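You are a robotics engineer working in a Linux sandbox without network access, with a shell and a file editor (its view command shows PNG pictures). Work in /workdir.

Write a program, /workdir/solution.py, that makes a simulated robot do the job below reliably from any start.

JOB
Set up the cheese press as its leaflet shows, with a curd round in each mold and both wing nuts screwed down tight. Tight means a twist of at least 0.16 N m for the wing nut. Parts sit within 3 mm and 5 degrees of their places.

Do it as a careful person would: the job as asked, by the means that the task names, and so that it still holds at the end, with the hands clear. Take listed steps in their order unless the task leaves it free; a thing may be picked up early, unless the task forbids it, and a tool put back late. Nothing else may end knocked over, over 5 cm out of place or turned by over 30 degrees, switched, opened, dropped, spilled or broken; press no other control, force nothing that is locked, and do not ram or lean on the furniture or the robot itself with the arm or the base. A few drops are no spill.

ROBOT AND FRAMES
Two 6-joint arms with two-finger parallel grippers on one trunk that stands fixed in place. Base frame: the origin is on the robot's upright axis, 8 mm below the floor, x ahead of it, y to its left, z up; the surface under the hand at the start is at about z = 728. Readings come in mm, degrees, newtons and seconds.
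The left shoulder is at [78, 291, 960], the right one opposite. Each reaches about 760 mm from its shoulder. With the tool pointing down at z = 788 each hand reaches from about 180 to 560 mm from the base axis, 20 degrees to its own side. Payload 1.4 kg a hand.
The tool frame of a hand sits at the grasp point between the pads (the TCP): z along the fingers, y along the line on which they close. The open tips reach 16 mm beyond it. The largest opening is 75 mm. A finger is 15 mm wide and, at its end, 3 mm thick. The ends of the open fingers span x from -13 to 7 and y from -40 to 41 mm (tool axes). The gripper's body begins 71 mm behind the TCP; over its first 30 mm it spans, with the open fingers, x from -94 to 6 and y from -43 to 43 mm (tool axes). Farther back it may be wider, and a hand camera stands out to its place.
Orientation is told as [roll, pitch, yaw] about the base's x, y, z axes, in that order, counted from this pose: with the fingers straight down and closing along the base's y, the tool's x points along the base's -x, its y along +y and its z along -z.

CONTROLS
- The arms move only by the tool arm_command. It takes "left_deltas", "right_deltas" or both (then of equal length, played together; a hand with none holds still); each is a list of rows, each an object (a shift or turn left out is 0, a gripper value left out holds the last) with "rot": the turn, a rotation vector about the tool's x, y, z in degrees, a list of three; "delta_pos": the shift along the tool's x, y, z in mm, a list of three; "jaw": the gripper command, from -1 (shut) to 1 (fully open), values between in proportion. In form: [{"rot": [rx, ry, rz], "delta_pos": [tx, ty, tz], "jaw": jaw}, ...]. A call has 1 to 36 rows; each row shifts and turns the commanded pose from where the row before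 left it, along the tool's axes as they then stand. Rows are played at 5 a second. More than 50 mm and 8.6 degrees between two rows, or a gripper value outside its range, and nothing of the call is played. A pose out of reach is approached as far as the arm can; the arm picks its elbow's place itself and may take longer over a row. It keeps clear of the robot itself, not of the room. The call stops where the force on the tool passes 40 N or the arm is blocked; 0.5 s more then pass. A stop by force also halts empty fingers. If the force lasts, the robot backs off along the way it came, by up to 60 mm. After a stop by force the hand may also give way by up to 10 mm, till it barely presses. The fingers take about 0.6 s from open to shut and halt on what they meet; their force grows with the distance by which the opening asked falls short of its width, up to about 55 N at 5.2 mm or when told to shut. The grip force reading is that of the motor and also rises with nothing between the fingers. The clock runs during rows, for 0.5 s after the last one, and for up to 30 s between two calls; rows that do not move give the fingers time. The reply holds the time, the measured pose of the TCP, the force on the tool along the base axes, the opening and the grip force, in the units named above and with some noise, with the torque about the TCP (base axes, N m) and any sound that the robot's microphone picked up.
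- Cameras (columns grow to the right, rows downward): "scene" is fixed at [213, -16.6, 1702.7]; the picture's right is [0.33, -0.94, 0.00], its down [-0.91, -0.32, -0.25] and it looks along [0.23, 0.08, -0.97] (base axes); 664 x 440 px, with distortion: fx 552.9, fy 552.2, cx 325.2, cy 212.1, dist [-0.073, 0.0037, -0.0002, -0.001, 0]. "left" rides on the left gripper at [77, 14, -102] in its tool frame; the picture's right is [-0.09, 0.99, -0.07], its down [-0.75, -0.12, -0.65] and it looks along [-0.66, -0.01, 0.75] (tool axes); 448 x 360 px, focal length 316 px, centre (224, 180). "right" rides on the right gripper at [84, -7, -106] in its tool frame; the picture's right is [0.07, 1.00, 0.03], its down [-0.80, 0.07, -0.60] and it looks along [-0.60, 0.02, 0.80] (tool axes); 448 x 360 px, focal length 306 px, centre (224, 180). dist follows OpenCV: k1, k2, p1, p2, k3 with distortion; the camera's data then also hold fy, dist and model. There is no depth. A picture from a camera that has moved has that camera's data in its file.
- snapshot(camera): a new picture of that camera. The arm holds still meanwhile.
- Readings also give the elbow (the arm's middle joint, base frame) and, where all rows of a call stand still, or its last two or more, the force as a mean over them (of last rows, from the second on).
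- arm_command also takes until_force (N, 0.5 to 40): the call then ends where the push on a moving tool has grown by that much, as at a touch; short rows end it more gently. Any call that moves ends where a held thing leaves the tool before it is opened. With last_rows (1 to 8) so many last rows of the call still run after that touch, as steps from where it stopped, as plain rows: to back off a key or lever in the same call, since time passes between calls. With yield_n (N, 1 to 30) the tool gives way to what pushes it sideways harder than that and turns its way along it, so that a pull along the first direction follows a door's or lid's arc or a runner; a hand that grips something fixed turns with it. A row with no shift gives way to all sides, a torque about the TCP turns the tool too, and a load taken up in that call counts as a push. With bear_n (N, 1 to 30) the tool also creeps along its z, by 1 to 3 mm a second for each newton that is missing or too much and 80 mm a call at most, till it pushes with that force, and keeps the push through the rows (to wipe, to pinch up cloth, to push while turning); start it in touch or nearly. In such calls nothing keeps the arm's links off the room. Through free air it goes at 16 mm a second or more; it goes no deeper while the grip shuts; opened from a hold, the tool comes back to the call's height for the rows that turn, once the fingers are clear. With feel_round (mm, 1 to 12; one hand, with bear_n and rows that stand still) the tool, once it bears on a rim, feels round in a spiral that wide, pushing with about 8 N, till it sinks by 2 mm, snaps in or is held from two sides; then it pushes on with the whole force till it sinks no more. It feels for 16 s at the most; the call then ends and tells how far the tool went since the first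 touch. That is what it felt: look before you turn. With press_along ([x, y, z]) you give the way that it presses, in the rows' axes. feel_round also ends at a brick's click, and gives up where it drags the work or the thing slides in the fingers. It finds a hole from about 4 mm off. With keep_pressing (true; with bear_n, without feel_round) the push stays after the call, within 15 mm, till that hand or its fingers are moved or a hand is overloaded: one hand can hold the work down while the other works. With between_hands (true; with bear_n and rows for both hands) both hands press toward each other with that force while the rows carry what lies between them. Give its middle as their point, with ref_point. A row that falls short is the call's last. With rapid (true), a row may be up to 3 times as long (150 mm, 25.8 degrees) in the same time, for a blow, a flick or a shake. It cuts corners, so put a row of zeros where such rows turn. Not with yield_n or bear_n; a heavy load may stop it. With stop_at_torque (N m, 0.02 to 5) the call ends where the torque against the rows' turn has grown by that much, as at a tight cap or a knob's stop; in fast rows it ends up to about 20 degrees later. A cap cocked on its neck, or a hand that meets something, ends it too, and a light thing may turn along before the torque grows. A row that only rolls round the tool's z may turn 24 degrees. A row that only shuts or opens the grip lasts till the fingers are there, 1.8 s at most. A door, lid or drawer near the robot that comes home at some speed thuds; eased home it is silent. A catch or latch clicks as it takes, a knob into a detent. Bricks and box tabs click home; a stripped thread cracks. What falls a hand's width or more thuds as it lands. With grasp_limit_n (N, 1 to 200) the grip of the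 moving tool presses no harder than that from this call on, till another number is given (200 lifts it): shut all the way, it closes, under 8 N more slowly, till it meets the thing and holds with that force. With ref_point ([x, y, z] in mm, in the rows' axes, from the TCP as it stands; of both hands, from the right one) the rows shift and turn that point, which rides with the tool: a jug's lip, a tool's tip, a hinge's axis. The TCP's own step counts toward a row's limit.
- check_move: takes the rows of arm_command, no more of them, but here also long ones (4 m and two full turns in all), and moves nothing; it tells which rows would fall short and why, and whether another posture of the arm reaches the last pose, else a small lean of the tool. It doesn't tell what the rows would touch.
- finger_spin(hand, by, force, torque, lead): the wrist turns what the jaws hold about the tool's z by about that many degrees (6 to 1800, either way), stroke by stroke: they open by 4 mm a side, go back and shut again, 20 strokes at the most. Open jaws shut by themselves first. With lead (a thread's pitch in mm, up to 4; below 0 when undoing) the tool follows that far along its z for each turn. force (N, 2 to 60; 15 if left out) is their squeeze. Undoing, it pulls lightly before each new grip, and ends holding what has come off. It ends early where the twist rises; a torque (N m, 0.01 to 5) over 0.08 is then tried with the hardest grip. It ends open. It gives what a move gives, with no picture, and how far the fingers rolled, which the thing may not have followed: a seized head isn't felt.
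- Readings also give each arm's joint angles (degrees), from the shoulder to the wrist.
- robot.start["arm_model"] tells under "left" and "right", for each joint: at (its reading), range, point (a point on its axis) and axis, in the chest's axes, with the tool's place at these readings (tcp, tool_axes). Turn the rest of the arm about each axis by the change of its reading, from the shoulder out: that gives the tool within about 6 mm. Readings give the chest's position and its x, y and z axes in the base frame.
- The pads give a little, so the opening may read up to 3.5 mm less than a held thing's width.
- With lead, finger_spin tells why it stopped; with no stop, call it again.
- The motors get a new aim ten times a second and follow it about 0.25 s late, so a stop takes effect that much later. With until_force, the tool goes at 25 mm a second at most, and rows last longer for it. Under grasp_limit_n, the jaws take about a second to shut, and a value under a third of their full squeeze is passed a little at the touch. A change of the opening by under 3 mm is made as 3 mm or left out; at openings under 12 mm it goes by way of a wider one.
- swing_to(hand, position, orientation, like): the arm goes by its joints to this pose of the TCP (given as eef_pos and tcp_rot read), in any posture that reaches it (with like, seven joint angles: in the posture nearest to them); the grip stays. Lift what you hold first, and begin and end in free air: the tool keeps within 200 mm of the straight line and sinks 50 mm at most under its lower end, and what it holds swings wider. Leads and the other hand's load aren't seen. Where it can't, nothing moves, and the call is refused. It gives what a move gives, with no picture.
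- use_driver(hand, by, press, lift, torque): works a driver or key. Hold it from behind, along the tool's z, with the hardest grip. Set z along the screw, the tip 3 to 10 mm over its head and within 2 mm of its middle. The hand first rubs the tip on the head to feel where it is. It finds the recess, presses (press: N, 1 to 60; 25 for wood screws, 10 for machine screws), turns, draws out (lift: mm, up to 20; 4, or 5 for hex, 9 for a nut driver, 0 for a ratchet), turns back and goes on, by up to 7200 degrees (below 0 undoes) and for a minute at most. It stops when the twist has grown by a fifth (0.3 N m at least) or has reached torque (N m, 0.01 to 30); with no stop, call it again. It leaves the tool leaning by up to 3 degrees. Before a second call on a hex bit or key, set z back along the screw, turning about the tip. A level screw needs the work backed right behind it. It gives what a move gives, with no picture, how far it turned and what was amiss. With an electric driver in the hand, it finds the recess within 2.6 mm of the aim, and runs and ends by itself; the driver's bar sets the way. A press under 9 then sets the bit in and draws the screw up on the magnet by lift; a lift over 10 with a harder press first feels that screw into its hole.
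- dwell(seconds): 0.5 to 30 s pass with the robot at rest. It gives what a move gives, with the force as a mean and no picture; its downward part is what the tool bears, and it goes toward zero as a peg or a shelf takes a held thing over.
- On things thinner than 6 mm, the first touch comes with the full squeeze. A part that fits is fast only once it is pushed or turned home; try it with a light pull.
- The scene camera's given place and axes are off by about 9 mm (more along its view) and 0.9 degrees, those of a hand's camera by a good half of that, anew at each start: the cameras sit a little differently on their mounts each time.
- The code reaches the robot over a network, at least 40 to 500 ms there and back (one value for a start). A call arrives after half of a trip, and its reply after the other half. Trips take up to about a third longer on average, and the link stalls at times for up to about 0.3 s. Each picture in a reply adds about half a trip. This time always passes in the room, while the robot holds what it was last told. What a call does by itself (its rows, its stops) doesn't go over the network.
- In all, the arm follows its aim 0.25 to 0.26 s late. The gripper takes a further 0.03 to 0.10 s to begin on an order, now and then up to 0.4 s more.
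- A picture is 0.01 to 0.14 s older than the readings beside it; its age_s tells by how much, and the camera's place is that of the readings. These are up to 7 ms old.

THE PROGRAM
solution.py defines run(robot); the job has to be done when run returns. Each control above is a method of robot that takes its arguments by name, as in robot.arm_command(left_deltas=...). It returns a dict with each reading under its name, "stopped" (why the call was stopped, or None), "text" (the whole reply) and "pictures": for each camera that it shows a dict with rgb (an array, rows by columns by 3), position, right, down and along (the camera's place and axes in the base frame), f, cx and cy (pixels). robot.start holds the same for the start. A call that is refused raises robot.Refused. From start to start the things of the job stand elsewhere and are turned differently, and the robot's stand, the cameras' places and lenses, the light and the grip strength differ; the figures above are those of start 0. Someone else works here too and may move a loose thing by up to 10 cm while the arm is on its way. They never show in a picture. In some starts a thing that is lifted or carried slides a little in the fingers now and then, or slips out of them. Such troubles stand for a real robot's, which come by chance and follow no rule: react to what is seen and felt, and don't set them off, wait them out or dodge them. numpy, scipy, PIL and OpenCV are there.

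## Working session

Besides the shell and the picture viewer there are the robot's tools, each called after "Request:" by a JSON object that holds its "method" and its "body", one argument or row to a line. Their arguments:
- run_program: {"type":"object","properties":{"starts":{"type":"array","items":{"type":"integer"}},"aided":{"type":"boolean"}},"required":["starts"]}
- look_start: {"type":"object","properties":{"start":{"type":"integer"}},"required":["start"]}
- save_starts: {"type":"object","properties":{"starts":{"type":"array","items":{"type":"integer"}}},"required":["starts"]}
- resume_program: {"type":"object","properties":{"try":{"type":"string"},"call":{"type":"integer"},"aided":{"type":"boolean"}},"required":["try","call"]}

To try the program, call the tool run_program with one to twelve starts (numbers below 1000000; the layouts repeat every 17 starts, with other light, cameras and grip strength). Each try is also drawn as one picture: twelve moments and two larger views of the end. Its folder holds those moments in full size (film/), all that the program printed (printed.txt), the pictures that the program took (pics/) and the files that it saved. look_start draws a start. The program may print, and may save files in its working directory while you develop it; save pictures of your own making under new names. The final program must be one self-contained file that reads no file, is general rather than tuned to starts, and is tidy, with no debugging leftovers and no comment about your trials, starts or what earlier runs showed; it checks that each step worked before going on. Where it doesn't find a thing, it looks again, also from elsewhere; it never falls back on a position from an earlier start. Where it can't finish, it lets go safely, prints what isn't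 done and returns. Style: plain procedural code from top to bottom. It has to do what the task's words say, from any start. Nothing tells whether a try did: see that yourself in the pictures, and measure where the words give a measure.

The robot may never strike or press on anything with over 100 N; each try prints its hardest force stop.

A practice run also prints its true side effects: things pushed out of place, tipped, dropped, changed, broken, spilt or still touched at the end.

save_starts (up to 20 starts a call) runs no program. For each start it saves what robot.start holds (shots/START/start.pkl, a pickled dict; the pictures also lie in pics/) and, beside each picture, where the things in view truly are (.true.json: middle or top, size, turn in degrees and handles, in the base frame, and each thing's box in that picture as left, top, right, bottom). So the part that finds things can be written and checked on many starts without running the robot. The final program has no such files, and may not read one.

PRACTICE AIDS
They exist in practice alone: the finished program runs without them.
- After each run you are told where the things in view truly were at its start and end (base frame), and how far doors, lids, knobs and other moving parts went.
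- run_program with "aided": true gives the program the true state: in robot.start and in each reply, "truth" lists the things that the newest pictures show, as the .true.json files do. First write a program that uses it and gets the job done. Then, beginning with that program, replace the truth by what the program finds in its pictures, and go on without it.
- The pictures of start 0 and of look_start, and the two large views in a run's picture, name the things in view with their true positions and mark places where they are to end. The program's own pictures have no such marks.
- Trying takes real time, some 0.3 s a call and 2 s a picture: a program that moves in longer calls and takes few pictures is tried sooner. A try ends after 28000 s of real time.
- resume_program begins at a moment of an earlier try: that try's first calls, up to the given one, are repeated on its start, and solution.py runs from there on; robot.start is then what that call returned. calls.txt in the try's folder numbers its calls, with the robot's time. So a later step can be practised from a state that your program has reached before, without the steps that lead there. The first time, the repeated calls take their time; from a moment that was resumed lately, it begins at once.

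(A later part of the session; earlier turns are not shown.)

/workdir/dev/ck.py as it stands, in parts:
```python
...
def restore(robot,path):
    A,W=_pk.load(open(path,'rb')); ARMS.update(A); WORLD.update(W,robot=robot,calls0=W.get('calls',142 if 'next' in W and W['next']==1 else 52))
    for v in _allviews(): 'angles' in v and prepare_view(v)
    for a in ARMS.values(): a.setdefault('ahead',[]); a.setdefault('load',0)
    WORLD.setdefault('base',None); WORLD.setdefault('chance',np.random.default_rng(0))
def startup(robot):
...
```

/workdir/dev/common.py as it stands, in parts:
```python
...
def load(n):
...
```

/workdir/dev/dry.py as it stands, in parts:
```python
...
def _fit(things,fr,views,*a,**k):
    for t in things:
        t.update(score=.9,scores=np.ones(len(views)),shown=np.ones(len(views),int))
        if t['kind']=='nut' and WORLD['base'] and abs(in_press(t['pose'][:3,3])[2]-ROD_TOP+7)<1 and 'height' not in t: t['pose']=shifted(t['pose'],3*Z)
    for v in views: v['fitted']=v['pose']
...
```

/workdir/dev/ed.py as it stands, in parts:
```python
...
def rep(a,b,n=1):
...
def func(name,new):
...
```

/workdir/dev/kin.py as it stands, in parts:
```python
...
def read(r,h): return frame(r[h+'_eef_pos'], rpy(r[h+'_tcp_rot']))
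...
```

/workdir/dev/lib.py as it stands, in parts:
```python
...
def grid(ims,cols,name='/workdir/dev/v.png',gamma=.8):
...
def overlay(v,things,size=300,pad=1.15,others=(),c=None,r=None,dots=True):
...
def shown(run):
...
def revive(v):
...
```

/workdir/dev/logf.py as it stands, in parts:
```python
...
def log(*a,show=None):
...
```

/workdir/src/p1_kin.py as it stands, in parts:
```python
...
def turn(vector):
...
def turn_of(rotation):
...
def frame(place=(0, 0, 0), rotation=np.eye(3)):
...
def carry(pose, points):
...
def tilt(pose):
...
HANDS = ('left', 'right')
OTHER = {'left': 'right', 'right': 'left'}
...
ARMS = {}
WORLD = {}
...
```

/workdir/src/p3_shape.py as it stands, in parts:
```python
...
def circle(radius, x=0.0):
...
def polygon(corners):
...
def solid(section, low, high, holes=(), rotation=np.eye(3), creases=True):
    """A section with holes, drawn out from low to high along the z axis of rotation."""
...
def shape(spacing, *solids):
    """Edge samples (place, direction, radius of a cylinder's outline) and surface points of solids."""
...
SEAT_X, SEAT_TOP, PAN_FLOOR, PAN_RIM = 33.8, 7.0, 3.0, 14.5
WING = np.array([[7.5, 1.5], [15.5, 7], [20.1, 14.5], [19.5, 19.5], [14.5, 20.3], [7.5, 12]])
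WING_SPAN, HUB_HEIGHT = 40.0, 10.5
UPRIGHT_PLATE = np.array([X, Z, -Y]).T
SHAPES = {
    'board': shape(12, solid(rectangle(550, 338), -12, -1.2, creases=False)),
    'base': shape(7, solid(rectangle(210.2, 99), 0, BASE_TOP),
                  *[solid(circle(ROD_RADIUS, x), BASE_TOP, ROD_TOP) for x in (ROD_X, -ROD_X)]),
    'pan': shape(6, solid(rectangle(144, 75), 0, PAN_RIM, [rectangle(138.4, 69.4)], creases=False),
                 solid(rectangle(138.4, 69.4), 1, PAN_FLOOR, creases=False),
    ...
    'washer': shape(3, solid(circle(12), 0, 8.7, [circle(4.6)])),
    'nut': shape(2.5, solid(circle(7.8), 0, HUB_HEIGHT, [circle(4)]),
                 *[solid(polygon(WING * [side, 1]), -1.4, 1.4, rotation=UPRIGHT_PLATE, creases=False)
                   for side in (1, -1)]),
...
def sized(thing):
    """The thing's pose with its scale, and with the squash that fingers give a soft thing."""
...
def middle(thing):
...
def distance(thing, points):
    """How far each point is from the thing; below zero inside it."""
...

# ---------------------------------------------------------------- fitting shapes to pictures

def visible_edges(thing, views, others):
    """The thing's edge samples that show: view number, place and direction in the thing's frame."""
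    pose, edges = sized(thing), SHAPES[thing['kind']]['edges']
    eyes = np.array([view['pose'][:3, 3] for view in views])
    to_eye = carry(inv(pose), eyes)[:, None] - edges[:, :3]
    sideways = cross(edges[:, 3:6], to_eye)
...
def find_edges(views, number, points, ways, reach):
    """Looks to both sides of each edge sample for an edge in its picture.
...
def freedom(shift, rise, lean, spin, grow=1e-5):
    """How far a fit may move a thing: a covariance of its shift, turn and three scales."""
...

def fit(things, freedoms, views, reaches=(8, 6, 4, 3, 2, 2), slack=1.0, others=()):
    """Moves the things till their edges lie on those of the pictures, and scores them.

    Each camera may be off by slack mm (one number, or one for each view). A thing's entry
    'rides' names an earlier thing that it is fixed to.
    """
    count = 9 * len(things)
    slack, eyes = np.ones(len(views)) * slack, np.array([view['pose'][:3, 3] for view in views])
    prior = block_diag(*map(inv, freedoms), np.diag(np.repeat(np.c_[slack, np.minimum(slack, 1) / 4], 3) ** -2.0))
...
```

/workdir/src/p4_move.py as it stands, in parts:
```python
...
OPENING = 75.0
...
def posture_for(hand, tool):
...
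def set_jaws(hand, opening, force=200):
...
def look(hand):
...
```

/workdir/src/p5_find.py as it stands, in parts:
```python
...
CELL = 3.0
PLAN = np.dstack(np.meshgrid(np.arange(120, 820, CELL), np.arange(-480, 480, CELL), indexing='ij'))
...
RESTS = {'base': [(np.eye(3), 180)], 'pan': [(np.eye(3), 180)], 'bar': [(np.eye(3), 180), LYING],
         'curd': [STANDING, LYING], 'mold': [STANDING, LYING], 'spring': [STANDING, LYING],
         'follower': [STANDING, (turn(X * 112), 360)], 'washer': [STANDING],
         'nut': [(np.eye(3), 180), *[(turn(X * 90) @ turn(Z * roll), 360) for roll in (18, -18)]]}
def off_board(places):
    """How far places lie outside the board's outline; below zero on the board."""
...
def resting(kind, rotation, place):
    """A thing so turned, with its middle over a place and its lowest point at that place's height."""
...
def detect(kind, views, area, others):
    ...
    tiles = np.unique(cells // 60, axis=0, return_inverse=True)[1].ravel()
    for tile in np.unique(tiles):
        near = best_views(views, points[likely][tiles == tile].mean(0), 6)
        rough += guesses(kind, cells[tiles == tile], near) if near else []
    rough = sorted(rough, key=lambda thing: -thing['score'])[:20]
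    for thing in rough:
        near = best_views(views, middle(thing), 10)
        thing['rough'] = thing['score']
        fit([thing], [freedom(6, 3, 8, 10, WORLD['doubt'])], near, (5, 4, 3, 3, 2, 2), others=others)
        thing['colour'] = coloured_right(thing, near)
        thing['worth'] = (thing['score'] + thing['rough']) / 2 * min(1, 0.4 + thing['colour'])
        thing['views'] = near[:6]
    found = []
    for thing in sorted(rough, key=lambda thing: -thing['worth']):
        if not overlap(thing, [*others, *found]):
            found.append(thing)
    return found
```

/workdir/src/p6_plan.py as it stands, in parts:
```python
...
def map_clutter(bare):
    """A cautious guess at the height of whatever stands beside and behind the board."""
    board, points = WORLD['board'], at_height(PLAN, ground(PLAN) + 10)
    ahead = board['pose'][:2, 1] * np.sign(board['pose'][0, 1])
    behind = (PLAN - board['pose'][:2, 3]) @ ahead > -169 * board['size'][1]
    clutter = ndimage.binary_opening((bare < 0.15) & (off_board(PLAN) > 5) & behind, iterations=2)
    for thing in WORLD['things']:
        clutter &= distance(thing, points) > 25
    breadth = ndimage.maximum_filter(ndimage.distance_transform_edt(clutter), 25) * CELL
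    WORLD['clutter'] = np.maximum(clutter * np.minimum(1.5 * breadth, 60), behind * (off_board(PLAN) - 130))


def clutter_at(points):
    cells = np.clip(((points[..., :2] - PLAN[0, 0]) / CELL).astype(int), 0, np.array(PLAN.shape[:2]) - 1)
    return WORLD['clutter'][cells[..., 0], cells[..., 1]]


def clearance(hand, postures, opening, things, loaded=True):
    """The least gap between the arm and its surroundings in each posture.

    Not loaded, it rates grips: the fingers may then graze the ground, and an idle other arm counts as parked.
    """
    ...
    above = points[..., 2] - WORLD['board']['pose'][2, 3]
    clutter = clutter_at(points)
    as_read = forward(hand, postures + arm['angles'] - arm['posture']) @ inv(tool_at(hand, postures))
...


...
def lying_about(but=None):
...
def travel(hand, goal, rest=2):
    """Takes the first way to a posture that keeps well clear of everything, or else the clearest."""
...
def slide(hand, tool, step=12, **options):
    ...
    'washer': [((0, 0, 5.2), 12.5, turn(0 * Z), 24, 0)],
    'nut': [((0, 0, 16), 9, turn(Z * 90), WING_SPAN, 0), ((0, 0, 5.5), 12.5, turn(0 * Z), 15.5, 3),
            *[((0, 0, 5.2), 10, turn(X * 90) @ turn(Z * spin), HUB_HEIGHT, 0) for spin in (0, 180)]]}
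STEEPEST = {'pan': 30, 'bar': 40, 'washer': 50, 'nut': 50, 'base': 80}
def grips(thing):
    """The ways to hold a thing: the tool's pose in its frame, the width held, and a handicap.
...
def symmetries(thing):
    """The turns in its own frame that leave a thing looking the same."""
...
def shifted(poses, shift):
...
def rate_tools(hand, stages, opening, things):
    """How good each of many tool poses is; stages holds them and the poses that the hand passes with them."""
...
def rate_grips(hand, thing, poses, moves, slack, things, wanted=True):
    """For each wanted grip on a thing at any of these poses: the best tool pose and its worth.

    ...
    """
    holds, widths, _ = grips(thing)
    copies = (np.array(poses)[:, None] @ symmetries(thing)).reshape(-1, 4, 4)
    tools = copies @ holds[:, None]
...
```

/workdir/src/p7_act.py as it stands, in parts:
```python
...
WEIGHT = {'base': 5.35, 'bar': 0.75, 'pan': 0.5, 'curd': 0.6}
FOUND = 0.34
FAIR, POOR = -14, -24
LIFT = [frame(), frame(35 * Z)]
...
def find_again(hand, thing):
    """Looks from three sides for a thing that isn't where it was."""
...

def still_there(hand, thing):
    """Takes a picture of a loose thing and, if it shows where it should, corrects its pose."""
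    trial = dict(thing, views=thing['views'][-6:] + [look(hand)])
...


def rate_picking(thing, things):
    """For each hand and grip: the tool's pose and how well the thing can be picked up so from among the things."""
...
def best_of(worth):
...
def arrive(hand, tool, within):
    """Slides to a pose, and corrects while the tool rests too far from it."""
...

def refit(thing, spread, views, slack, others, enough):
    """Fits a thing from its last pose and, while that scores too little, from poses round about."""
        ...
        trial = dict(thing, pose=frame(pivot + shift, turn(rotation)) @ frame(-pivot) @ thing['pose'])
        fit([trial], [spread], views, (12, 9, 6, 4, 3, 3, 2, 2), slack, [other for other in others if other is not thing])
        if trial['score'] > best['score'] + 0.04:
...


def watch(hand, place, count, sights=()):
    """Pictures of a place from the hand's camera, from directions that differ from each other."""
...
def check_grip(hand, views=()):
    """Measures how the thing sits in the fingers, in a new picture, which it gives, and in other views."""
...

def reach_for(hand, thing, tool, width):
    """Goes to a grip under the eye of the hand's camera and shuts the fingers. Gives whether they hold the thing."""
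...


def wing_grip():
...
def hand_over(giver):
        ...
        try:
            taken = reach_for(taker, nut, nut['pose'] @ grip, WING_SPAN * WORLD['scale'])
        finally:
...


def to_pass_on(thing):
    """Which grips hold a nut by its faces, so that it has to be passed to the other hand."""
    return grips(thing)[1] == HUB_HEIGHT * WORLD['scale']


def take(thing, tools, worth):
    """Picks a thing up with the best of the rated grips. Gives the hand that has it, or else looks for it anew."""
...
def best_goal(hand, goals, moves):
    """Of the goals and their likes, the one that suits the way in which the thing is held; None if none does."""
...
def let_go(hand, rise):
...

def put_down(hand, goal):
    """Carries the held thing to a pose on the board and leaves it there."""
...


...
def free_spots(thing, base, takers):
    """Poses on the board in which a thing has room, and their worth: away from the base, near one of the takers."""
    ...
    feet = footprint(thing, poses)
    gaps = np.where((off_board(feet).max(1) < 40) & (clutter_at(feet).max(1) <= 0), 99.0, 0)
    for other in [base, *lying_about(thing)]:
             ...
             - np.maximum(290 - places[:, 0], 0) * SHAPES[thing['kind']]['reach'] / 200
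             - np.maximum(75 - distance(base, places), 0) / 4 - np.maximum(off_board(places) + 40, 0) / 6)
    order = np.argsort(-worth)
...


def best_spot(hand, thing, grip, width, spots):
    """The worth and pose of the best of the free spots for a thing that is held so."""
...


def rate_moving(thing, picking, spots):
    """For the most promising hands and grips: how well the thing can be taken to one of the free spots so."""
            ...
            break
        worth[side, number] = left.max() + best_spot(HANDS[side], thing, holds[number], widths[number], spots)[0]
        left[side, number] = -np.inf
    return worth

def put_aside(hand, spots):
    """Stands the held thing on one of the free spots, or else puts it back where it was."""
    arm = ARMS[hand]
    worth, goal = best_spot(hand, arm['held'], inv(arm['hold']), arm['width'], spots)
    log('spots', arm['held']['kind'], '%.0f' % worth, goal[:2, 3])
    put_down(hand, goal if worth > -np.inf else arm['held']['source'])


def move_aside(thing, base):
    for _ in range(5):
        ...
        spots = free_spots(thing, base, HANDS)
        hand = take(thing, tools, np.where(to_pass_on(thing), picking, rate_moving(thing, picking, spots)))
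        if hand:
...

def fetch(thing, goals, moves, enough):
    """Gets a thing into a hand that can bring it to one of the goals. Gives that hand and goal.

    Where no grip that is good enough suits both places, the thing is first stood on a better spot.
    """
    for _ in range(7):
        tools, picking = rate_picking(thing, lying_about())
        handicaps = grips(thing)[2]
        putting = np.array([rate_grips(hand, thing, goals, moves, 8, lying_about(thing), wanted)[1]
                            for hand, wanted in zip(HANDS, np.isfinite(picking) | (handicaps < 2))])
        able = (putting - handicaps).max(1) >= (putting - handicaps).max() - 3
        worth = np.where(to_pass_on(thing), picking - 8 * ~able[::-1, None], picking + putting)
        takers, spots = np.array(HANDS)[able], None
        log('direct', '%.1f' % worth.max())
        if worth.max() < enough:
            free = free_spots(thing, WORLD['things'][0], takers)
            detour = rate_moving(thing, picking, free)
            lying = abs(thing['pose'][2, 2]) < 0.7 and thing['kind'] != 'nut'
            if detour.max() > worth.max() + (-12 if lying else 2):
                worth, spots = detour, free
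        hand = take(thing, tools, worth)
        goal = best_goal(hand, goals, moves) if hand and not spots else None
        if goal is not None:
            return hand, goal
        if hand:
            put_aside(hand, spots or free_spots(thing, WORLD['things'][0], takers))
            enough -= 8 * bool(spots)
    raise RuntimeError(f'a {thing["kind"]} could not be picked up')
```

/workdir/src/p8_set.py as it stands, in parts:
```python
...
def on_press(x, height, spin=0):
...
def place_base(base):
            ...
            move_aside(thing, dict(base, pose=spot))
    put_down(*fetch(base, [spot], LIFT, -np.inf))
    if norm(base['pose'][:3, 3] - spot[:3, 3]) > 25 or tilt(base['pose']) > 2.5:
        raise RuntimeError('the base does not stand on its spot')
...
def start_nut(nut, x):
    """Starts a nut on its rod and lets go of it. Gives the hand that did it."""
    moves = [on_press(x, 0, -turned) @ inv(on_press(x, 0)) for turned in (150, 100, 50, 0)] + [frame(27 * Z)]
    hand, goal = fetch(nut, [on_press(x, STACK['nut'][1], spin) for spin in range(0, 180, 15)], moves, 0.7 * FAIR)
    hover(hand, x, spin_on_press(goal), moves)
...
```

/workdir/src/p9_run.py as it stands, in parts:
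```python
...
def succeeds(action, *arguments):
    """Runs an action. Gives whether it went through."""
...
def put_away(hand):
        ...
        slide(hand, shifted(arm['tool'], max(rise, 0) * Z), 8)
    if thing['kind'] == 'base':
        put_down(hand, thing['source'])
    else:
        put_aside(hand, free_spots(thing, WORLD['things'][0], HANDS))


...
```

View /workdir/dev/v.png

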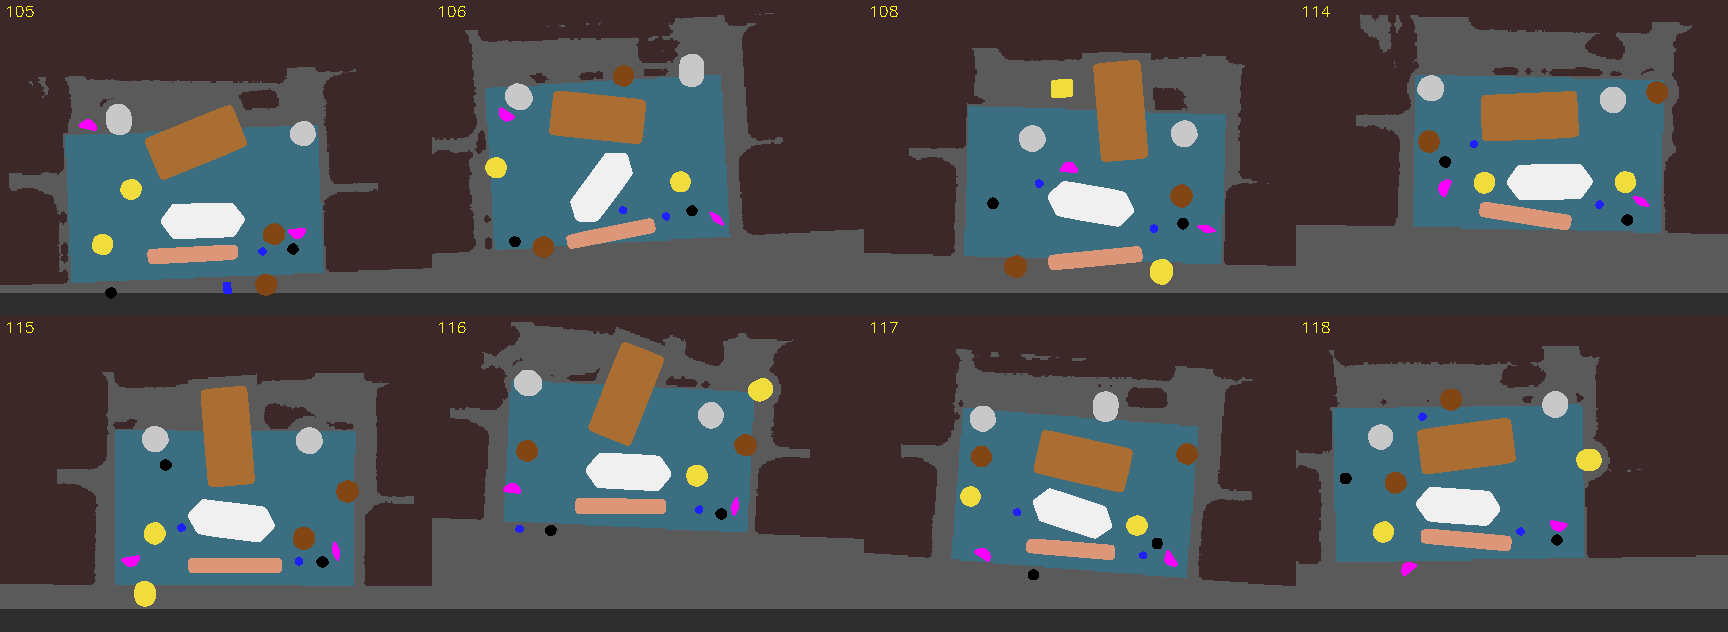

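```bash
cd /workdir/dev; python sh.py 024_start110 669 833 837 995 1002 1008 s=480 c=3 r=25
```

```text
(no output)
```

View /workdir/dev/v.png

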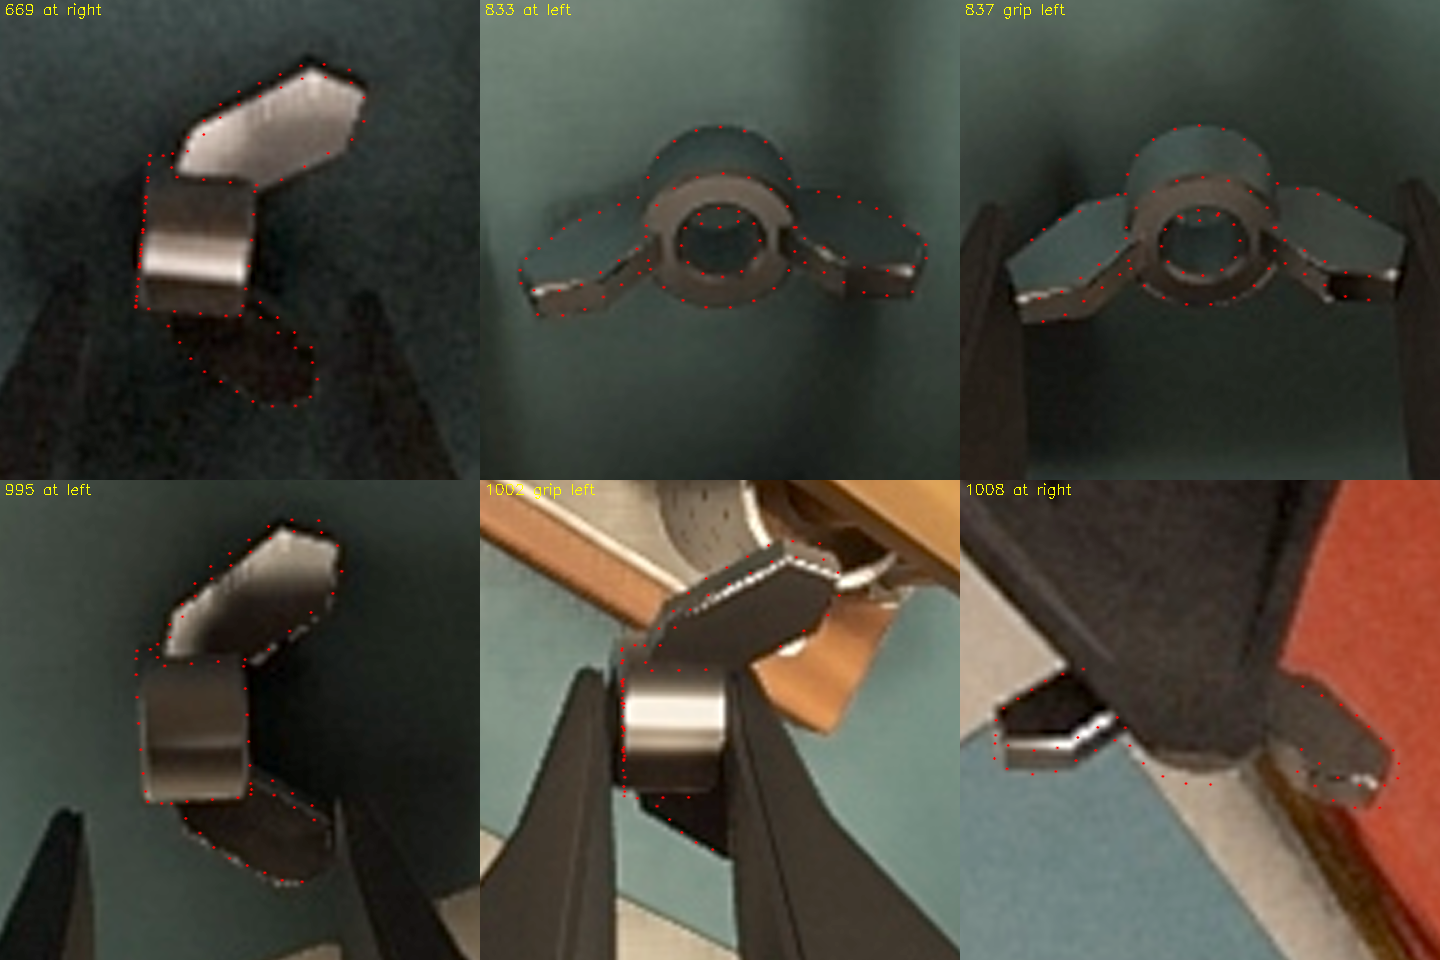

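```bash
cd /workdir/dev; cat > t22.py <<'E'
from lib import *
import warnings; warnings.simplefilter('ignore')
D=[]
for r in sorted(glob.glob('/workdir/runs/02[0-4]_start*/shown.pkl')):
    k=0
    for i,a,vs,ts in pickle.load(open(r,'rb')):
        if ts[0]['kind']=='nut' and a in('at','grip','moved') and ts[0]['score']>.42:
            v=revive(vs[0]); t=dict(ts[0]); D.append((v,t,r,i))
print(len(D))
def setshape(p):
    W=np.r_[p[:12].reshape(6,2)]
    SHAPES['nut']=shape(1.5,solid(circle(p[12]),0,p[13],[circle(p[14])]),*[solid(polygon(W*[s,1]),-p[15],p[15],rotation=UPRIGHT_PLATE,creases=False) for s in (1,-1)])
p=np.r_[5.5,2, 10.5,2.5, 20.1,14, 19.3,19.6, 14,19.8, 5.5,10.5, 7.8,10.5,4,1.4]
def score(p):
    setshape(p); S=[]
    for v,t,_,_ in D:
        n,l,w=visible_edges(t,[v],()); P=sized(t)
        o,c,pull=find_edges([v],n,carry(P,l),w@P[:3,:3].T,3); S.append((c*np.exp(-(o/1.2)**2)).mean())
    return np.mean(S)
for it in range(6):
    setshape(p)
    for v,t,_,_ in D: fit([t],[freedom(.7,.7,4,4)],[v],(4,3,2,2),.01)
    best=score(p); print(it,round(best,4),p,np.mean([t['score'] for v,t,_,_ in D]),flush=True)
    for k in range(len(p)):
        for d in (.6,-.6,.25,-.25,.1,-.1):
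            q=p.copy(); q[k]+=d; s=score(q)
            if s>best+2e-4: best,p=s,q
setshape(p); print(p)
grid([overlay(v,[t],380,r=25) for v,t,_,_ in D[::max(1,len(D)//8)][:8]],4)
E
python t22.py
```

```text
29
0 0.4805 [ 5.5  2.  10.5  2.5 20.1 14.  19.3 19.6 14.  19.8  5.5 10.5  7.8 10.5  4.   1.4] 0.4953139430641548
1 0.5218 [ 4.9   2.   11.1   2.75 20.1  14.   18.45 19.6  13.05 19.7   6.1  11.    7.7  10.5   4.25  1.55] 0.5300747374834863
2 0.5404 [ 5.15  1.4  11.25  2.75 20.   14.25 18.2  19.6  12.45 19.7   6.1  10.65  7.7  10.5   4.25  1.65] 0.5455558759034094
3 0.5501 [ 4.9   1.4  11.25  2.85 20.   14.25 18.3  19.6  12.2  19.45  6.   10.65  7.7  10.5   4.25  1.65] 0.5530202311903664
4 0.5523 [ 4.9   1.4  11.25  2.85 20.   14.35 18.3  19.6  12.2  19.45  6.   10.65  7.7  10.5   4.25  1.75] 0.5540810749502163
5 0.5541 [ 4.9   1.4  11.25  3.1  20.   14.35 18.3  19.6  12.2  19.45  6.   10.65  7.7  10.5   4.25  1.75] 0.5555060521814693
[ 4.9   1.4  11.25  3.1  20.   14.35 18.2  19.6  12.2  19.45  6.   10.65  7.7  10.5   4.25  1.75]
```

View /workdir/dev/v.png

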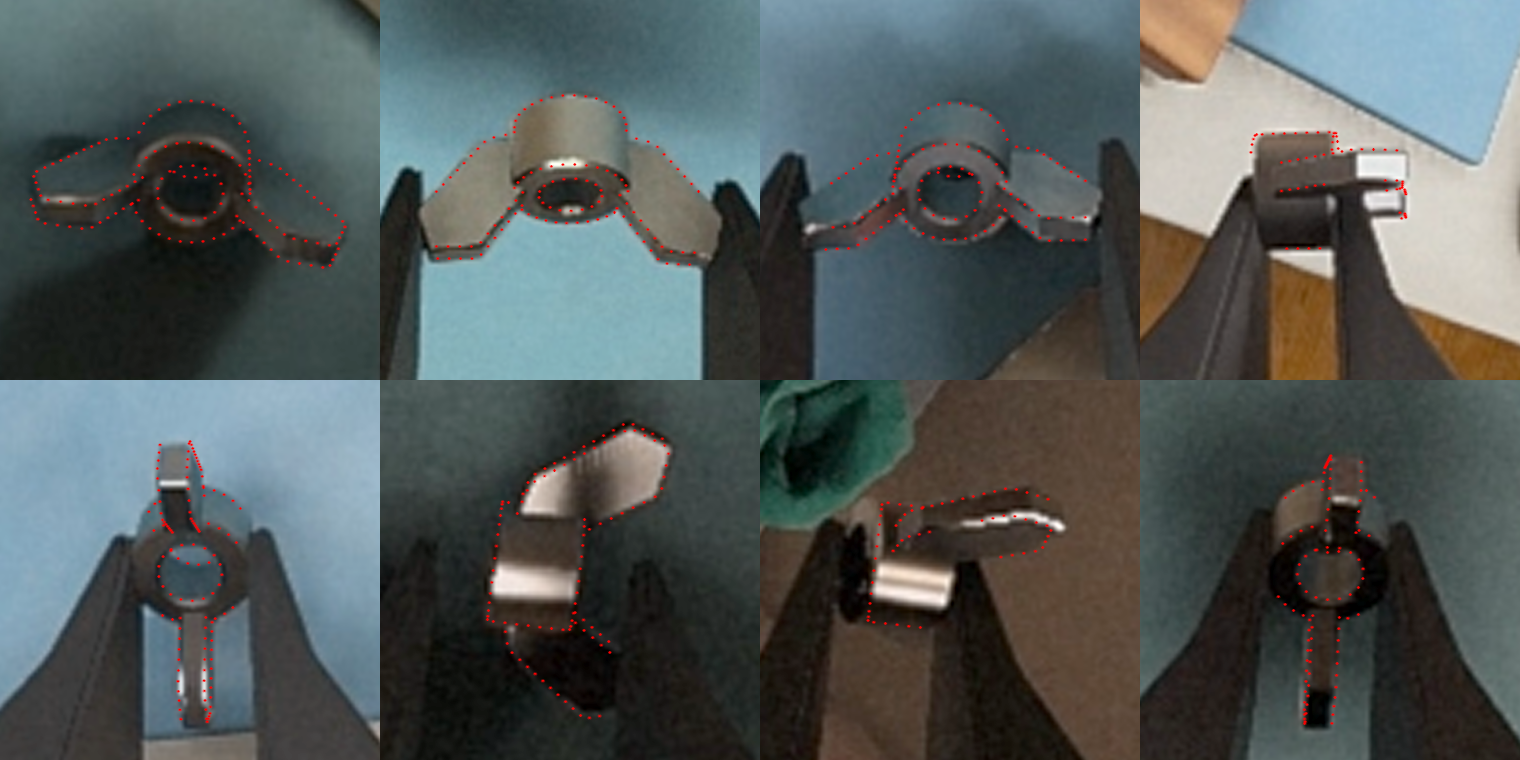

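```bash
cd /workdir/dev; cat > /tmp/e.py <<'E'
import sys; sys.path.insert(0,'/workdir/dev')
from ed import *
rep("WING = np.array([[7.5, 1.5], [15.5, 7], [20.1, 14.5], [19.5, 19.5], [14.5, 20.3], [7.5, 12]])",
    "WING = np.array([[5, 1.4], [11.2, 3], [20, 14.4], [18.3, 19.6], [12.2, 19.5], [6, 10.6]])")
rep("WING_SPAN, HUB_HEIGHT = 40.0, 10.5","WING_SPAN, OVER_HUB = 40.0, 12.5")
rep("solid(circle(7.8), 0, HUB_HEIGHT, [circle(4)])","solid(circle(7.7), 0, 10.5, [circle(4.2)])")
rep("-1.4, 1.4, rotation=UPRIGHT_PLATE","-1.7, 1.7, rotation=UPRIGHT_PLATE")
rep("[((0, 0, 16), 9, turn(Z * 90), WING_SPAN, 0)","[((0, 0, 14.4), 8, turn(Z * 90), WING_SPAN, 0)")
rep("((0, 0, 5.2), 10, turn(X * 90) @ turn(Z * spin), HUB_HEIGHT, 0)","((0, 0, 5.8), 12, turn(X * 90) @ turn(Z * spin), OVER_HUB, 0)")
rep("== HUB_HEIGHT * WORLD","== OVER_HUB * WORLD")
rep("""behind * (off_board(PLAN) - 130))
""","""behind * (off_board(PLAN) - 130))
    WORLD['to_clutter'] = ndimage.distance_transform_edt(WORLD['clutter'] < 25) * CELL
""")
func('clutter_at','''
def on_map(name, points):
    cells = np.clip(((points[..., :2] - PLAN[0, 0]) / CELL).astype(int), 0, np.array(PLAN.shape[:2]) - 1)
    return WORLD[name][cells[..., 0], cells[..., 1]]
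''')
rep("clutter = clutter_at(points)","clutter = on_map('clutter', points)")
rep("gaps = np.where((off_board(feet).max(1) < 40) & (clutter_at(feet).max(1) <= 0), 99.0, 0)",
    "gaps = np.where(off_board(feet).max(1) < 40, on_map('to_clutter', feet).min(1) - 15, 0)")
rep("np.maximum(75 - distance(base, places), 0) / 4","np.maximum(110 - distance(base, places), 0) / 7")
func('still_there','''
def still_there(hand, thing, least):
    """Takes a picture of a loose thing and, if it shows where it should, corrects its pose."""
    views = thing['views'][-6:] + [look(hand)]
    trial = dict(thing, views=views)
    refit(trial, freedom(3, 2, 6, 8), views, [2] * (len(views) - 1) + [0.3], lying_about(thing), 0.45, NEAR)
    log('still', thing['kind'], middle(trial) - middle(thing), trial['scores'], trial['shown'][-1], show=(views[-1:], [trial]))
    if trial['scores'][-1] < least:
        return False
    thing.update(trial)
    return True
''')
rep("def refit(thing, spread, views, slack, others, enough):","def refit(thing, spread, views, slack, others, enough, reaches=WIDE):")
rep("views, (12, 9, 6, 4, 3, 3, 2, 2), slack,","views, reaches, slack,")
rep("def fit(things, freedoms, views, reaches=(8, 6, 4, 3, 2, 2), slack=1.0, others=()):","def fit(things, freedoms, views, reaches, slack=1.0, others=()):")
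rep("""# ---------------------------------------------------------------- fitting shapes to pictures

""","""# ---------------------------------------------------------------- fitting shapes to pictures

# How many pixels far a fit looks for edges, round by round.
WIDE, NEAR, CLOSE = (12, 9, 6, 4, 3, 3, 2, 2), (8, 6, 4, 3, 3, 2, 2), (5, 4, 3, 3, 2, 2)


""")
rep("near, (5, 4, 3, 3, 2, 2), others=others)","near, CLOSE, others=others)")
rep("def reach_for(hand, thing, tool, width):","def reach_for(hand, thing, tool, width, least=0.3):")
rep("still_there(hand, thing):\n","still_there(hand, thing, least):\n",2)
rep("nut['pose'] @ grip, WING_SPAN * WORLD['scale'])","nut['pose'] @ grip, WING_SPAN * WORLD['scale'], 0.15)")
func('put_down','''
def put_down(hand, goal, settled):
    """Carries the held thing to a pose on the board and leaves it to settle into a second one."""
    arm, thing = ARMS[hand], ARMS[hand]['held']
    travel(hand, posture_for(hand, shifted(goal, 35 * Z) @ inv(arm['hold'])))
    check_grip(hand, watch(OTHER[hand], thing['pose'][:3, 3], thing['kind'] == 'base'))
    slide(hand, shifted(goal, 30 * Z) @ inv(arm['hold']), 6, rest=0)
    arrive(hand, shifted(goal, 8 * Z) @ inv(arm['hold']), 4)
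    slide(hand, shifted(goal, -2 * Z) @ inv(arm['hold']), 4, free=False)
    let_go(hand, 35)
    set_jaws(hand, OPENING)
    thing.update(pose=settled, views=[look(hand), look(OTHER[hand])])
    refit(thing, freedom(4, 1, 1, 5), thing['views'], 1, lying_about(), 0.5)
    log('moved', thing['kind'], (thing['pose'] - settled)[:3, 3], turn_of(thing['pose'][:3, :3] @ settled[:3, :3].T), thing['scores'], thing['shown'], show=(thing['views'], [thing]))
    if thing['score'] < FOUND:
        find_again(hand, thing)
''')
func('best_spot','''
def ways_to_rest(thing, closing):
    """How a thing can be left on a spot: a handicap, the poses to let go in, and those that it settles into.

    One that is held by its faces is laid on its side; any other is stood up, a little tipped if need be.
    """
    kind, upright = thing['kind'], symmetries(thing)
    if abs(closing[2]) > 0.7:
        lying = np.vstack([resting(kind, turn(Z * spin) @ rotation, 0 * Z)['pose'] @ upright
                           for rotation, _ in RESTS[kind][1:] for spin in range(0, 360, 90)])
        return [(0, lying, lying)]
    skin, most, ways = SHAPES[kind]['skin'] * thing['size'], TIPPING.get(kind, 0), []
    for angle in sorted(range(-most, most + 1, 8), key=abs):
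        tipped = upright @ frame(rotation=turn(closing * angle))
        feet = skin[carry(tipped, skin)[..., 2].argmin(1), None]
        ways.append((abs(angle) / 3, shifted(tipped, carry(upright - tipped, feet)[:, 0]), upright))
    return ways


def best_spot(hand, thing, grip, width, spots):
    """The best of the free spots for a thing that is held so: its worth, the pose to let go in, the settled one."""
    best = -np.inf, None, None
    for handicap, *poses in ways_to_rest(thing, grip[:3, 1]):
        if best[0] > -handicap - 3:
            break
        goals, settled = (spots[0][:, None] @ pose for pose in poses)
        tools = goals.reshape(-1, 4, 4) @ grip
        worth = rate_tools(hand, [move @ tools for move in LIFT], width + 9, lying_about(thing))
        worth = worth.reshape(goals.shape[:2]) + spots[1][:, None] - handicap
        if worth.max() > best[0]:
            best = worth.max(), goals[best_of(worth)], settled[best_of(worth)]
    return best
''')
rep("FOUND = 0.34\n","TIPPING = {'curd': 24, 'mold': 24, 'follower': 24, 'spring': 16, 'washer': 24, 'nut': 16}\nFOUND = 0.34\n")
rep("""        worth[side, number] = left.max() + best_spot(HANDS[side], thing, holds[number], widths[number], spots)[0]
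""","""        if passed[number]:
            putting = best_spot(HANDS[1 - side], thing, wing_grip(), WING_SPAN, spots)[0]
        else:
            putting = best_spot(HANDS[side], thing, holds[number], widths[number], spots)[0]
        worth[side, number] = left.max() + putting
""")
rep("""    holds, widths, _ = grips(thing)
    worth, left =""","""    (holds, widths, _), passed = grips(thing), to_pass_on(thing)
    worth, left =""")
func('put_aside','''
def put_aside(hand, spots):
    arm = ARMS[hand]
    worth, goal, settled = best_spot(hand, arm['held'], inv(arm['hold']), arm['width'], spots)
    if worth == -np.inf:
        raise RuntimeError(f'there is no way to put the {arm["held"]["kind"]} down')
    log('spots', arm['held']['kind'], hand, '%.0f' % worth, goal[:2, 3], 'tipped %.0f' % norm(turn_of(goal[:3, :3] @ settled[:3, :3].T)))
    put_down(hand, goal, settled)
''')
rep("hand = take(thing, tools, np.where(to_pass_on(thing), picking, rate_moving(thing, picking, spots)))","hand = take(thing, tools, rate_moving(thing, picking, spots))")
func('fetch','''
def fetch(thing, goals, moves, enough):
    """Gets a thing into a hand that can bring it to one of the goals. Gives that hand and goal.

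    Where no grip that is good enough suits both places, the thing is first stood on a better spot.
    A nut is held true enough only if it is taken standing, from straight above, by its wing tips.
    """
    for _ in range(7):
        tools, picking = rate_picking(thing, lying_about())
        _, widths, handicaps = grips(thing)
        nut, lying = thing['kind'] == 'nut', abs(thing['pose'][2, 2]) < 0.7
        true = (widths == WING_SPAN * WORLD['scale']) & (handicaps <= 1) if nut else True
        putting = np.array([rate_grips(hand, thing, goals, moves, 8, lying_about(thing), wanted & true)[1]
                            for hand, wanted in zip(HANDS, np.isfinite(picking) | (handicaps < 2))])
        takers = np.array(HANDS)[(putting - handicaps).max(1) >= (putting - handicaps).max() - 3]
        worth, spots = np.where(nut and tilt(thing['pose']) > 8, -np.inf, picking + putting), None
        log('direct', '%.1f' % worth.max())
        if worth.max() < enough:
            free = free_spots(thing, WORLD['things'][0], takers)
            detour = rate_moving(thing, picking, free)
            if detour.max() > worth.max() + (-12 if lying else 2):
                worth, spots = detour, free
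        hand = take(thing, tools, worth)
        goal = best_goal(hand, goals, moves) if hand and not spots else None
        if goal is not None:
            return hand, goal
        if hand:
            put_aside(hand, spots or free_spots(thing, WORLD['things'][0], takers))
            enough -= 8 * bool(spots)
    raise RuntimeError(f'a {thing["kind"]} could not be picked up')
''')
rep("""    put_down(*fetch(base, [spot], LIFT, -np.inf))
""","""    hand, goal = fetch(base, [spot], LIFT, -np.inf)
    put_down(hand, goal, goal)
""")
rep("""    if thing['kind'] == 'base':
        put_down(hand, thing['source'])
    else:
        put_aside(hand, free_spots(thing, WORLD['things'][0], HANDS))
""","""    if thing['kind'] != 'base':
        succeeds(lambda: put_aside(hand, free_spots(thing, WORLD['things'][0], HANDS)))
    if arm['held']:
        put_down(hand, thing['source'], thing['source'])
""")
rep("""for turned in (150, 100, 50, 0)] + [frame(27 * Z)]
""","""for turned, rise in ((150, 30), (150, 0), (100, 0), (50, 0), (0, 0), (0, 27))]
""")
rep("moves = [on_press(x, 0, -turned) @ inv(on_press(x, 0)) for","moves = [on_press(x, rise, -turned) @ inv(on_press(x, 0))\n             for")
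E
python /tmp/e.py && sed -i 's/t.update(score=.9,/t.update(score=.9,/' dry.py && (python dry.py 102 103 104 105 106 107 108 109 > /tmp/a.txt &  python dry.py 110 111 112 113 114 115 116 117 118 > /tmp/b.txt; wait); cat /tmp/a.txt /tmp/b.txt | cut -c1-150
```

```text
102
110Traceback (most recent call last):
  File "/workdir/dev/dry.py", line 43, in <module>
    if undone(): next_step()
                 ~~~~~~~~~^^
  File "/workdir/src/p9_run.py", line 113, in next_step
    place_base(bases[0])
    ~~~~~~~~~~^^^^^^^^^^
  File "/workdir/src/p8_set.py", line 60, in place_base
    move_aside(thing, dict(base, pose=spot))
    ~~~~~~~~~~^^^^^^^^^^^^^^^^^^^^^^^^^^^^^^
  File "/workdir/src/p7_act.py", line 402, in move_aside
    spots = free_spots(thing, base, HANDS)
  File "/workdir/src/p7_act.py", line 323, in free_spots
    gaps = np.where(off_board(feet).max(1) < 40, on_map('to_clutter', feet).min(1) - 15, 0)
                                                 ~~~~~~^^^^^^^^^^^^^^^^^^^^
  File "/workdir/src/p6_plan.py", line 51, in on_map
    return WORLD[name][cells[..., 0], cells[..., 1]]
           ~~~~~^^^^^^
KeyError: 'to_clutter'
Traceback (most recent call last):
  File "/workdir/dev/dry.py", line 43, in <module>
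    if undone(): next_step()
                 ~~~~~~~~~^^
  File "/workdir/src/p9_run.py", line 113, in next_step
    place_base(bases[0])
    ~~~~~~~~~~^^^^^^^^^^
  File "/workdir/src/p8_set.py", line 60, in place_base
    move_aside(thing, dict(base, pose=spot))
    ~~~~~~~~~~^^^^^^^^^^^^^^^^^^^^^^^^^^^^^^
  File "/workdir/src/p7_act.py", line 402, in move_aside
    spots = free_spots(thing, base, HANDS)
  File "/workdir/src/p7_act.py", line 323, in free_spots
    gaps = np.where(off_board(feet).max(1) < 40, on_map('to_clutter', feet).min(1) - 15, 0)
                                                 ~~~~~~^^^^^^^^^^^^^^^^^^^^
  File "/workdir/src/p6_plan.py", line 51, in on_map
    return WORLD[name][cells[..., 0], cells[..., 1]]
           ~~~~~^^^^^^
KeyError: 'to_clutter'
```

```bash
cd /workdir/dev; python - <<'E'
s=open('ck.py').read()
s=s.replace("    WORLD.setdefault('base',None);","    WORLD.setdefault('to_clutter',ndimage.distance_transform_edt(WORLD['clutter']<25)*CELL)\n    WORLD.setdefault('base',None);")
open('ck.py','w').write(s)
E
cat > alldry.sh <<'E'
(python dry.py 102 103 104 105 106 107 108 109 > /tmp/a.txt 2>&1 &  python dry.py 110 111 112 113 114 115 116 117 118 > /tmp/b.txt 2>&1; wait); cat /tmp/a.txt /tmp/b.txt | cut -c1-150 | sed -E 's/([0-9])\.[0-9]+/\1/g; s/ +/ /g; s/\[ ?-?0[^]]*\]//; s/tipped 0//' | awk '/^1[0-9][0-9]$/{printf "\n"} {printf "%s |",$0}'
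E
bash alldry.sh
```

```text
102 | spots pan left -2 [468. 192.]  | nut [234 135 747] tilt 90 right 51 -4   | spots nut left -2 [300. 216.]  | nut [300. 216. 748] tilt 0 left 10 -3   | nut [ 275 -245 749] tilt 1 right 10 -4   | cpu 25 s, motion 1323 s, undone 0 |
103 | spots pan left -2 [444. 156.]  | spots curd left -2 [420. 312.]  | spots spring left -2 [384. 252.]  | spots mold right -5 [420 312] tipped 8 | bar [308 100 710] tilt 1 right 30 -14   | nut [ 426 -169 725] tilt 2 right 3 -8   | spots nut right -2 [384. 216.]  | nut [384. 216. 725] tilt 0 left 10 -4   | nut [582 223 724] tilt 86 left 48 -6   | spots nut right -3 [ 552. -144.]  | nut [ 552. -144. 725] tilt 0 right 10 -4   | cpu 32 s, motion 1464 s, undone 0 |
104 | spots pan left -2 [372. 264.]  | spots bar left -2 [528. 120.]  | spots spring left -2 [492. 264.]  | spots washer left -3 [516. 240.]  | nut [ 341 -156 734] tilt 88 right 52 -4   | spots nut left -2 [384. 228.]  | nut [384. 228. 735] tilt 0 left 10 -3   | nut [429 158 734 ] tilt 91 left 73 -4   | spots nut right -2 [ 528. -156.]  | nut [ 528. -156. 735] tilt 0 right 10 -3   | cpu 23 s, motion 1450 s, undone 0 |
105 | spots pan left -3 [420. 264.]  | spring [182 -24 725] tilt 92 left 698 -34  AWKWARD | spots spring left -7 [ 419 -192] tipped 16 | washer [171 233 721] tilt 8 left 402 -22  AWKWARD | nut [ 302 -180 738] tilt 90 right 52 -5   | spots nut left -2 [396. 228.]  | nut [396. 228. 738] tilt 0 left 10 -3   | nut [545 283 724] tilt 97 left 73 -5   | spots nut right -2 [ 408. -192.]  | nut [ 408. -192. 738] tilt 0 right 10 -3   | cpu 39 s, motion 1398 s, undone 0 |
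106 | spots pan left -2 [396. 228.]  | spots bar right -2 [ 468. -132.]  | spots spring left -2 [480. 264.]  | spots spring left -2 [444. 276.]  | spots washer left -2 [480. 216.]  | pan [396. 228. 728] tilt 0 left 93 -14   | spots mold right -4 [372 228] tipped 8 | nut [ 336 -152 728] tilt 2 left 8 -5   | nut [565 316 725] tilt 94 left 72 -10   | spots nut right -7 [ 468. -120.]  | nut [ 468. -120. 727] tilt 0 right 10 -3   | cpu 33 s, motion 1429 s, undone 0 |
107 | spots pan right -2 [ 468. -192.]  | bar [393 -3 739] tilt 3 left 32 -15   | spots bar left -4 [384. 180.]  | pan [ 468. -192. 742] tilt 0 right 106 -17   | nut [ 431 -235 741] tilt 1 right 5 -7   | spots nut right -3 [384. 192.]  | nut [384. 192. 741] tilt 0 left 10 -4   | nut [309 186 727] tilt 89 left 72 -4   | spots nut right -2 [ 396. -216.]  | nut [ 396. -216. 741] tilt 0 right 10 -4   | cpu 27 s, motion 1410 s, undone 0 |
108 | spots pan right -2 [300. 180.]  | curd [625 39 738] tilt 90 right 16 -19   | spots curd right -11 [ 518 -112] tipped 8 | nut [450 24 736] tilt 92 right 52 -5   | spots nut left -2 [336. 204.]  | nut [336. 204. 738] tilt 0 left 10 -3   | nut [ 314. -282 738] tilt 0 right 31 -6   | spots nut right -2 [ 384. -240.]  | nut [ 384. -240. 738] tilt 0 right 10 -4   | cpu 34 s, motion 1378 s, undone 0 |
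109 | spots pan right -2 [ 492. -108.]  | spots bar left -5 [384. 168.]  | curd [724 68 743] tilt 86 left 999 -27  AWKWARD | spots curd left -8 [418 250] tipped 16 | nut [ 400 -271 743] tilt 4 left 22 -15   | spots nut left -3 [468. 228.]  | nut [468. 228. 742] tilt 0 left 10 -4   | nut [375 213 741] tilt 88 left 51 -5   | spots nut right -2 [ 384. -228.]  | nut [ 384. -228. 742] tilt 0 right 10 -4   | cpu 42 s, motion 1427 s, undone 0 |
110 | spots pan left -2 [456. 180.]  | spots follower left -2 [288. 240.]  | nut [290 117 739] tilt 90 right 51 -5   | spots nut left -2 [300. 216.]  | nut [300. 216. 740] tilt 0 left 10 -3   | nut [ 301 -255 740] tilt 0 right 31 -6   | spots nut right -2 [ 360. -228.]  | nut [ 360. -228. 740] tilt 0 right 10 -3   | cpu 28 s, motion 1383 s, undone 0 |
111 | spots pan right -3 [ 480. -228.]  | spots bar right -2 [ 468. -348.]  | spots washer right -2 [ 348. -216.]  | nut [ 355 -330 729] tilt 88 right 73 -5   | spots nut left -2 [528. 120.]  | nut [528. 120. 732] tilt 0 left 10 -4   | nut [660 10 730] tilt 89 right 489 -20  AWKWARD | spots nut right -6 [ 335 -263] tipped 8 | nut [ 336. -264. 732] tilt 0 right 10 -3   | cpu 31 s, motion 1460 s, undone 0 |
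112 | spots pan right -2 [ 468. -228.]  | spots bar right -7 [ 396. -228.]  | spots washer left -2 [384. 168.]  | nut [ 358 -337 735] tilt 94 right 47 -7   | spots nut left -2 [384. 168.]  | nut [384. 168. 738] tilt 0 left 10 -3   | nut [448 150 737] tilt 92 left 54 -11   | spots nut right -2 [ 408. -228.]  | nut [ 408. -228. 738] tilt 0 right 10 -3   | cpu 23 s, motion 1464 s, undone 0 |
113 | spots pan left -2 [552. 72.]  | bar [376 8 733] tilt 3 left 49 -15   | spots bar left -4 [432. 240.]  | nut [ 355 -246 735] tilt 3 left 2 -7   | spots nut left -2 [408. 216.]  | nut [408. 216. 735] tilt 0 left 10 -3   | nut [570 242 733] tilt 92 left 71 -5   | spots nut right -2 [ 468. -228.]  | nut [ 468. -228. 735] tilt 0 right 10 -3   | cpu 39 s, motion 1398 s, undone 0 |
114 | spots pan right -2 [ 504. -240.]  | spots bar right -2 [ 396. -144.]  | spots curd left -2 [348. 192.]  | nut [ 374 -287 742] tilt 3 right 5 -6   | spots nut right -2 [348. 192.]  | nut [348. 192. 741] tilt 0 left 10 -4   | nut [405 151. 739] tilt 93 left 73 -4   | spots nut right -2 [ 372. -228.]  | nut [ 372. -228. 741] tilt 0 right 10 -3   | cpu 32 s, motion 1422 s, undone 0 |
115 | spots pan right -2 [ 396. -228.]  | spots spring left -2 [432. 180.]  | nut [276 187 739] tilt 89 right 71 -5   | FAIL ('nut', 84) no free way for the right arm ['set_up', 'start_nut', 'fetch', 'take', 'hand_over', '_travel', 'travel'] | cpu 32 s, motion 590 s, undone 2 |
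116 | spots pan left -2 [456. 204.]  | spots bar right -6 [516. -72.]  | curd [ 658 -250 747] tilt 25 right 146 -16  AWKWARD | nut [ 399 -193 743] tilt 1 right 5 -13   | spots nut right -8 [407 215] tipped 8 | nut [408. 216. 743] tilt 0 left 10 -4   | nut [439 300 740] tilt 97 left 52 -5   | spots nut right -2 [ 384. -180.]  | nut [ 384. -180. 743] tilt 0 right 10 -4   | cpu 46 s, motion 1408 s, undone 0 |
117 | spots pan right -2 [ 444. -180.]  | spots bar left -3 [504. 156.]  | spots mold right -2 [ 444. -156.]  | nut [ 280 -199 746] tilt 90 right 73 -4   | spots nut left -2 [432. 216.]  | nut [432. 216. 747] tilt 0 left 10 -3   | nut [294 213 745] tilt 89 left 52 -7   | spots nut right -4 [ 444. -156.]  | nut [ 444. -156. 747] tilt 0 right 10 -3   | cpu 36 s, motion 1458 s, undone 0 |
118 | spots pan left -2 [336. 360.]  | spots bar left -2 [336. 216.]  | spots spring left -2 [384. 240.]  | spots washer right -9 [479 -83] tipped 16 | nut [ 355 -102 739] tilt 89 right 73 -5   | spots nut left -2 [480. 324.]  | nut [480. 324. 740] tilt 0 left 10 -3   | nut [263 232 727] tilt 91 left 1777 -32  AWKWARD | spots nut right -2 [ 480. -108.]  | nut [ 480. -108. 740] tilt 0 right 10 -3   | cpu 29 s, motion 1457 s, undone 0 |
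```

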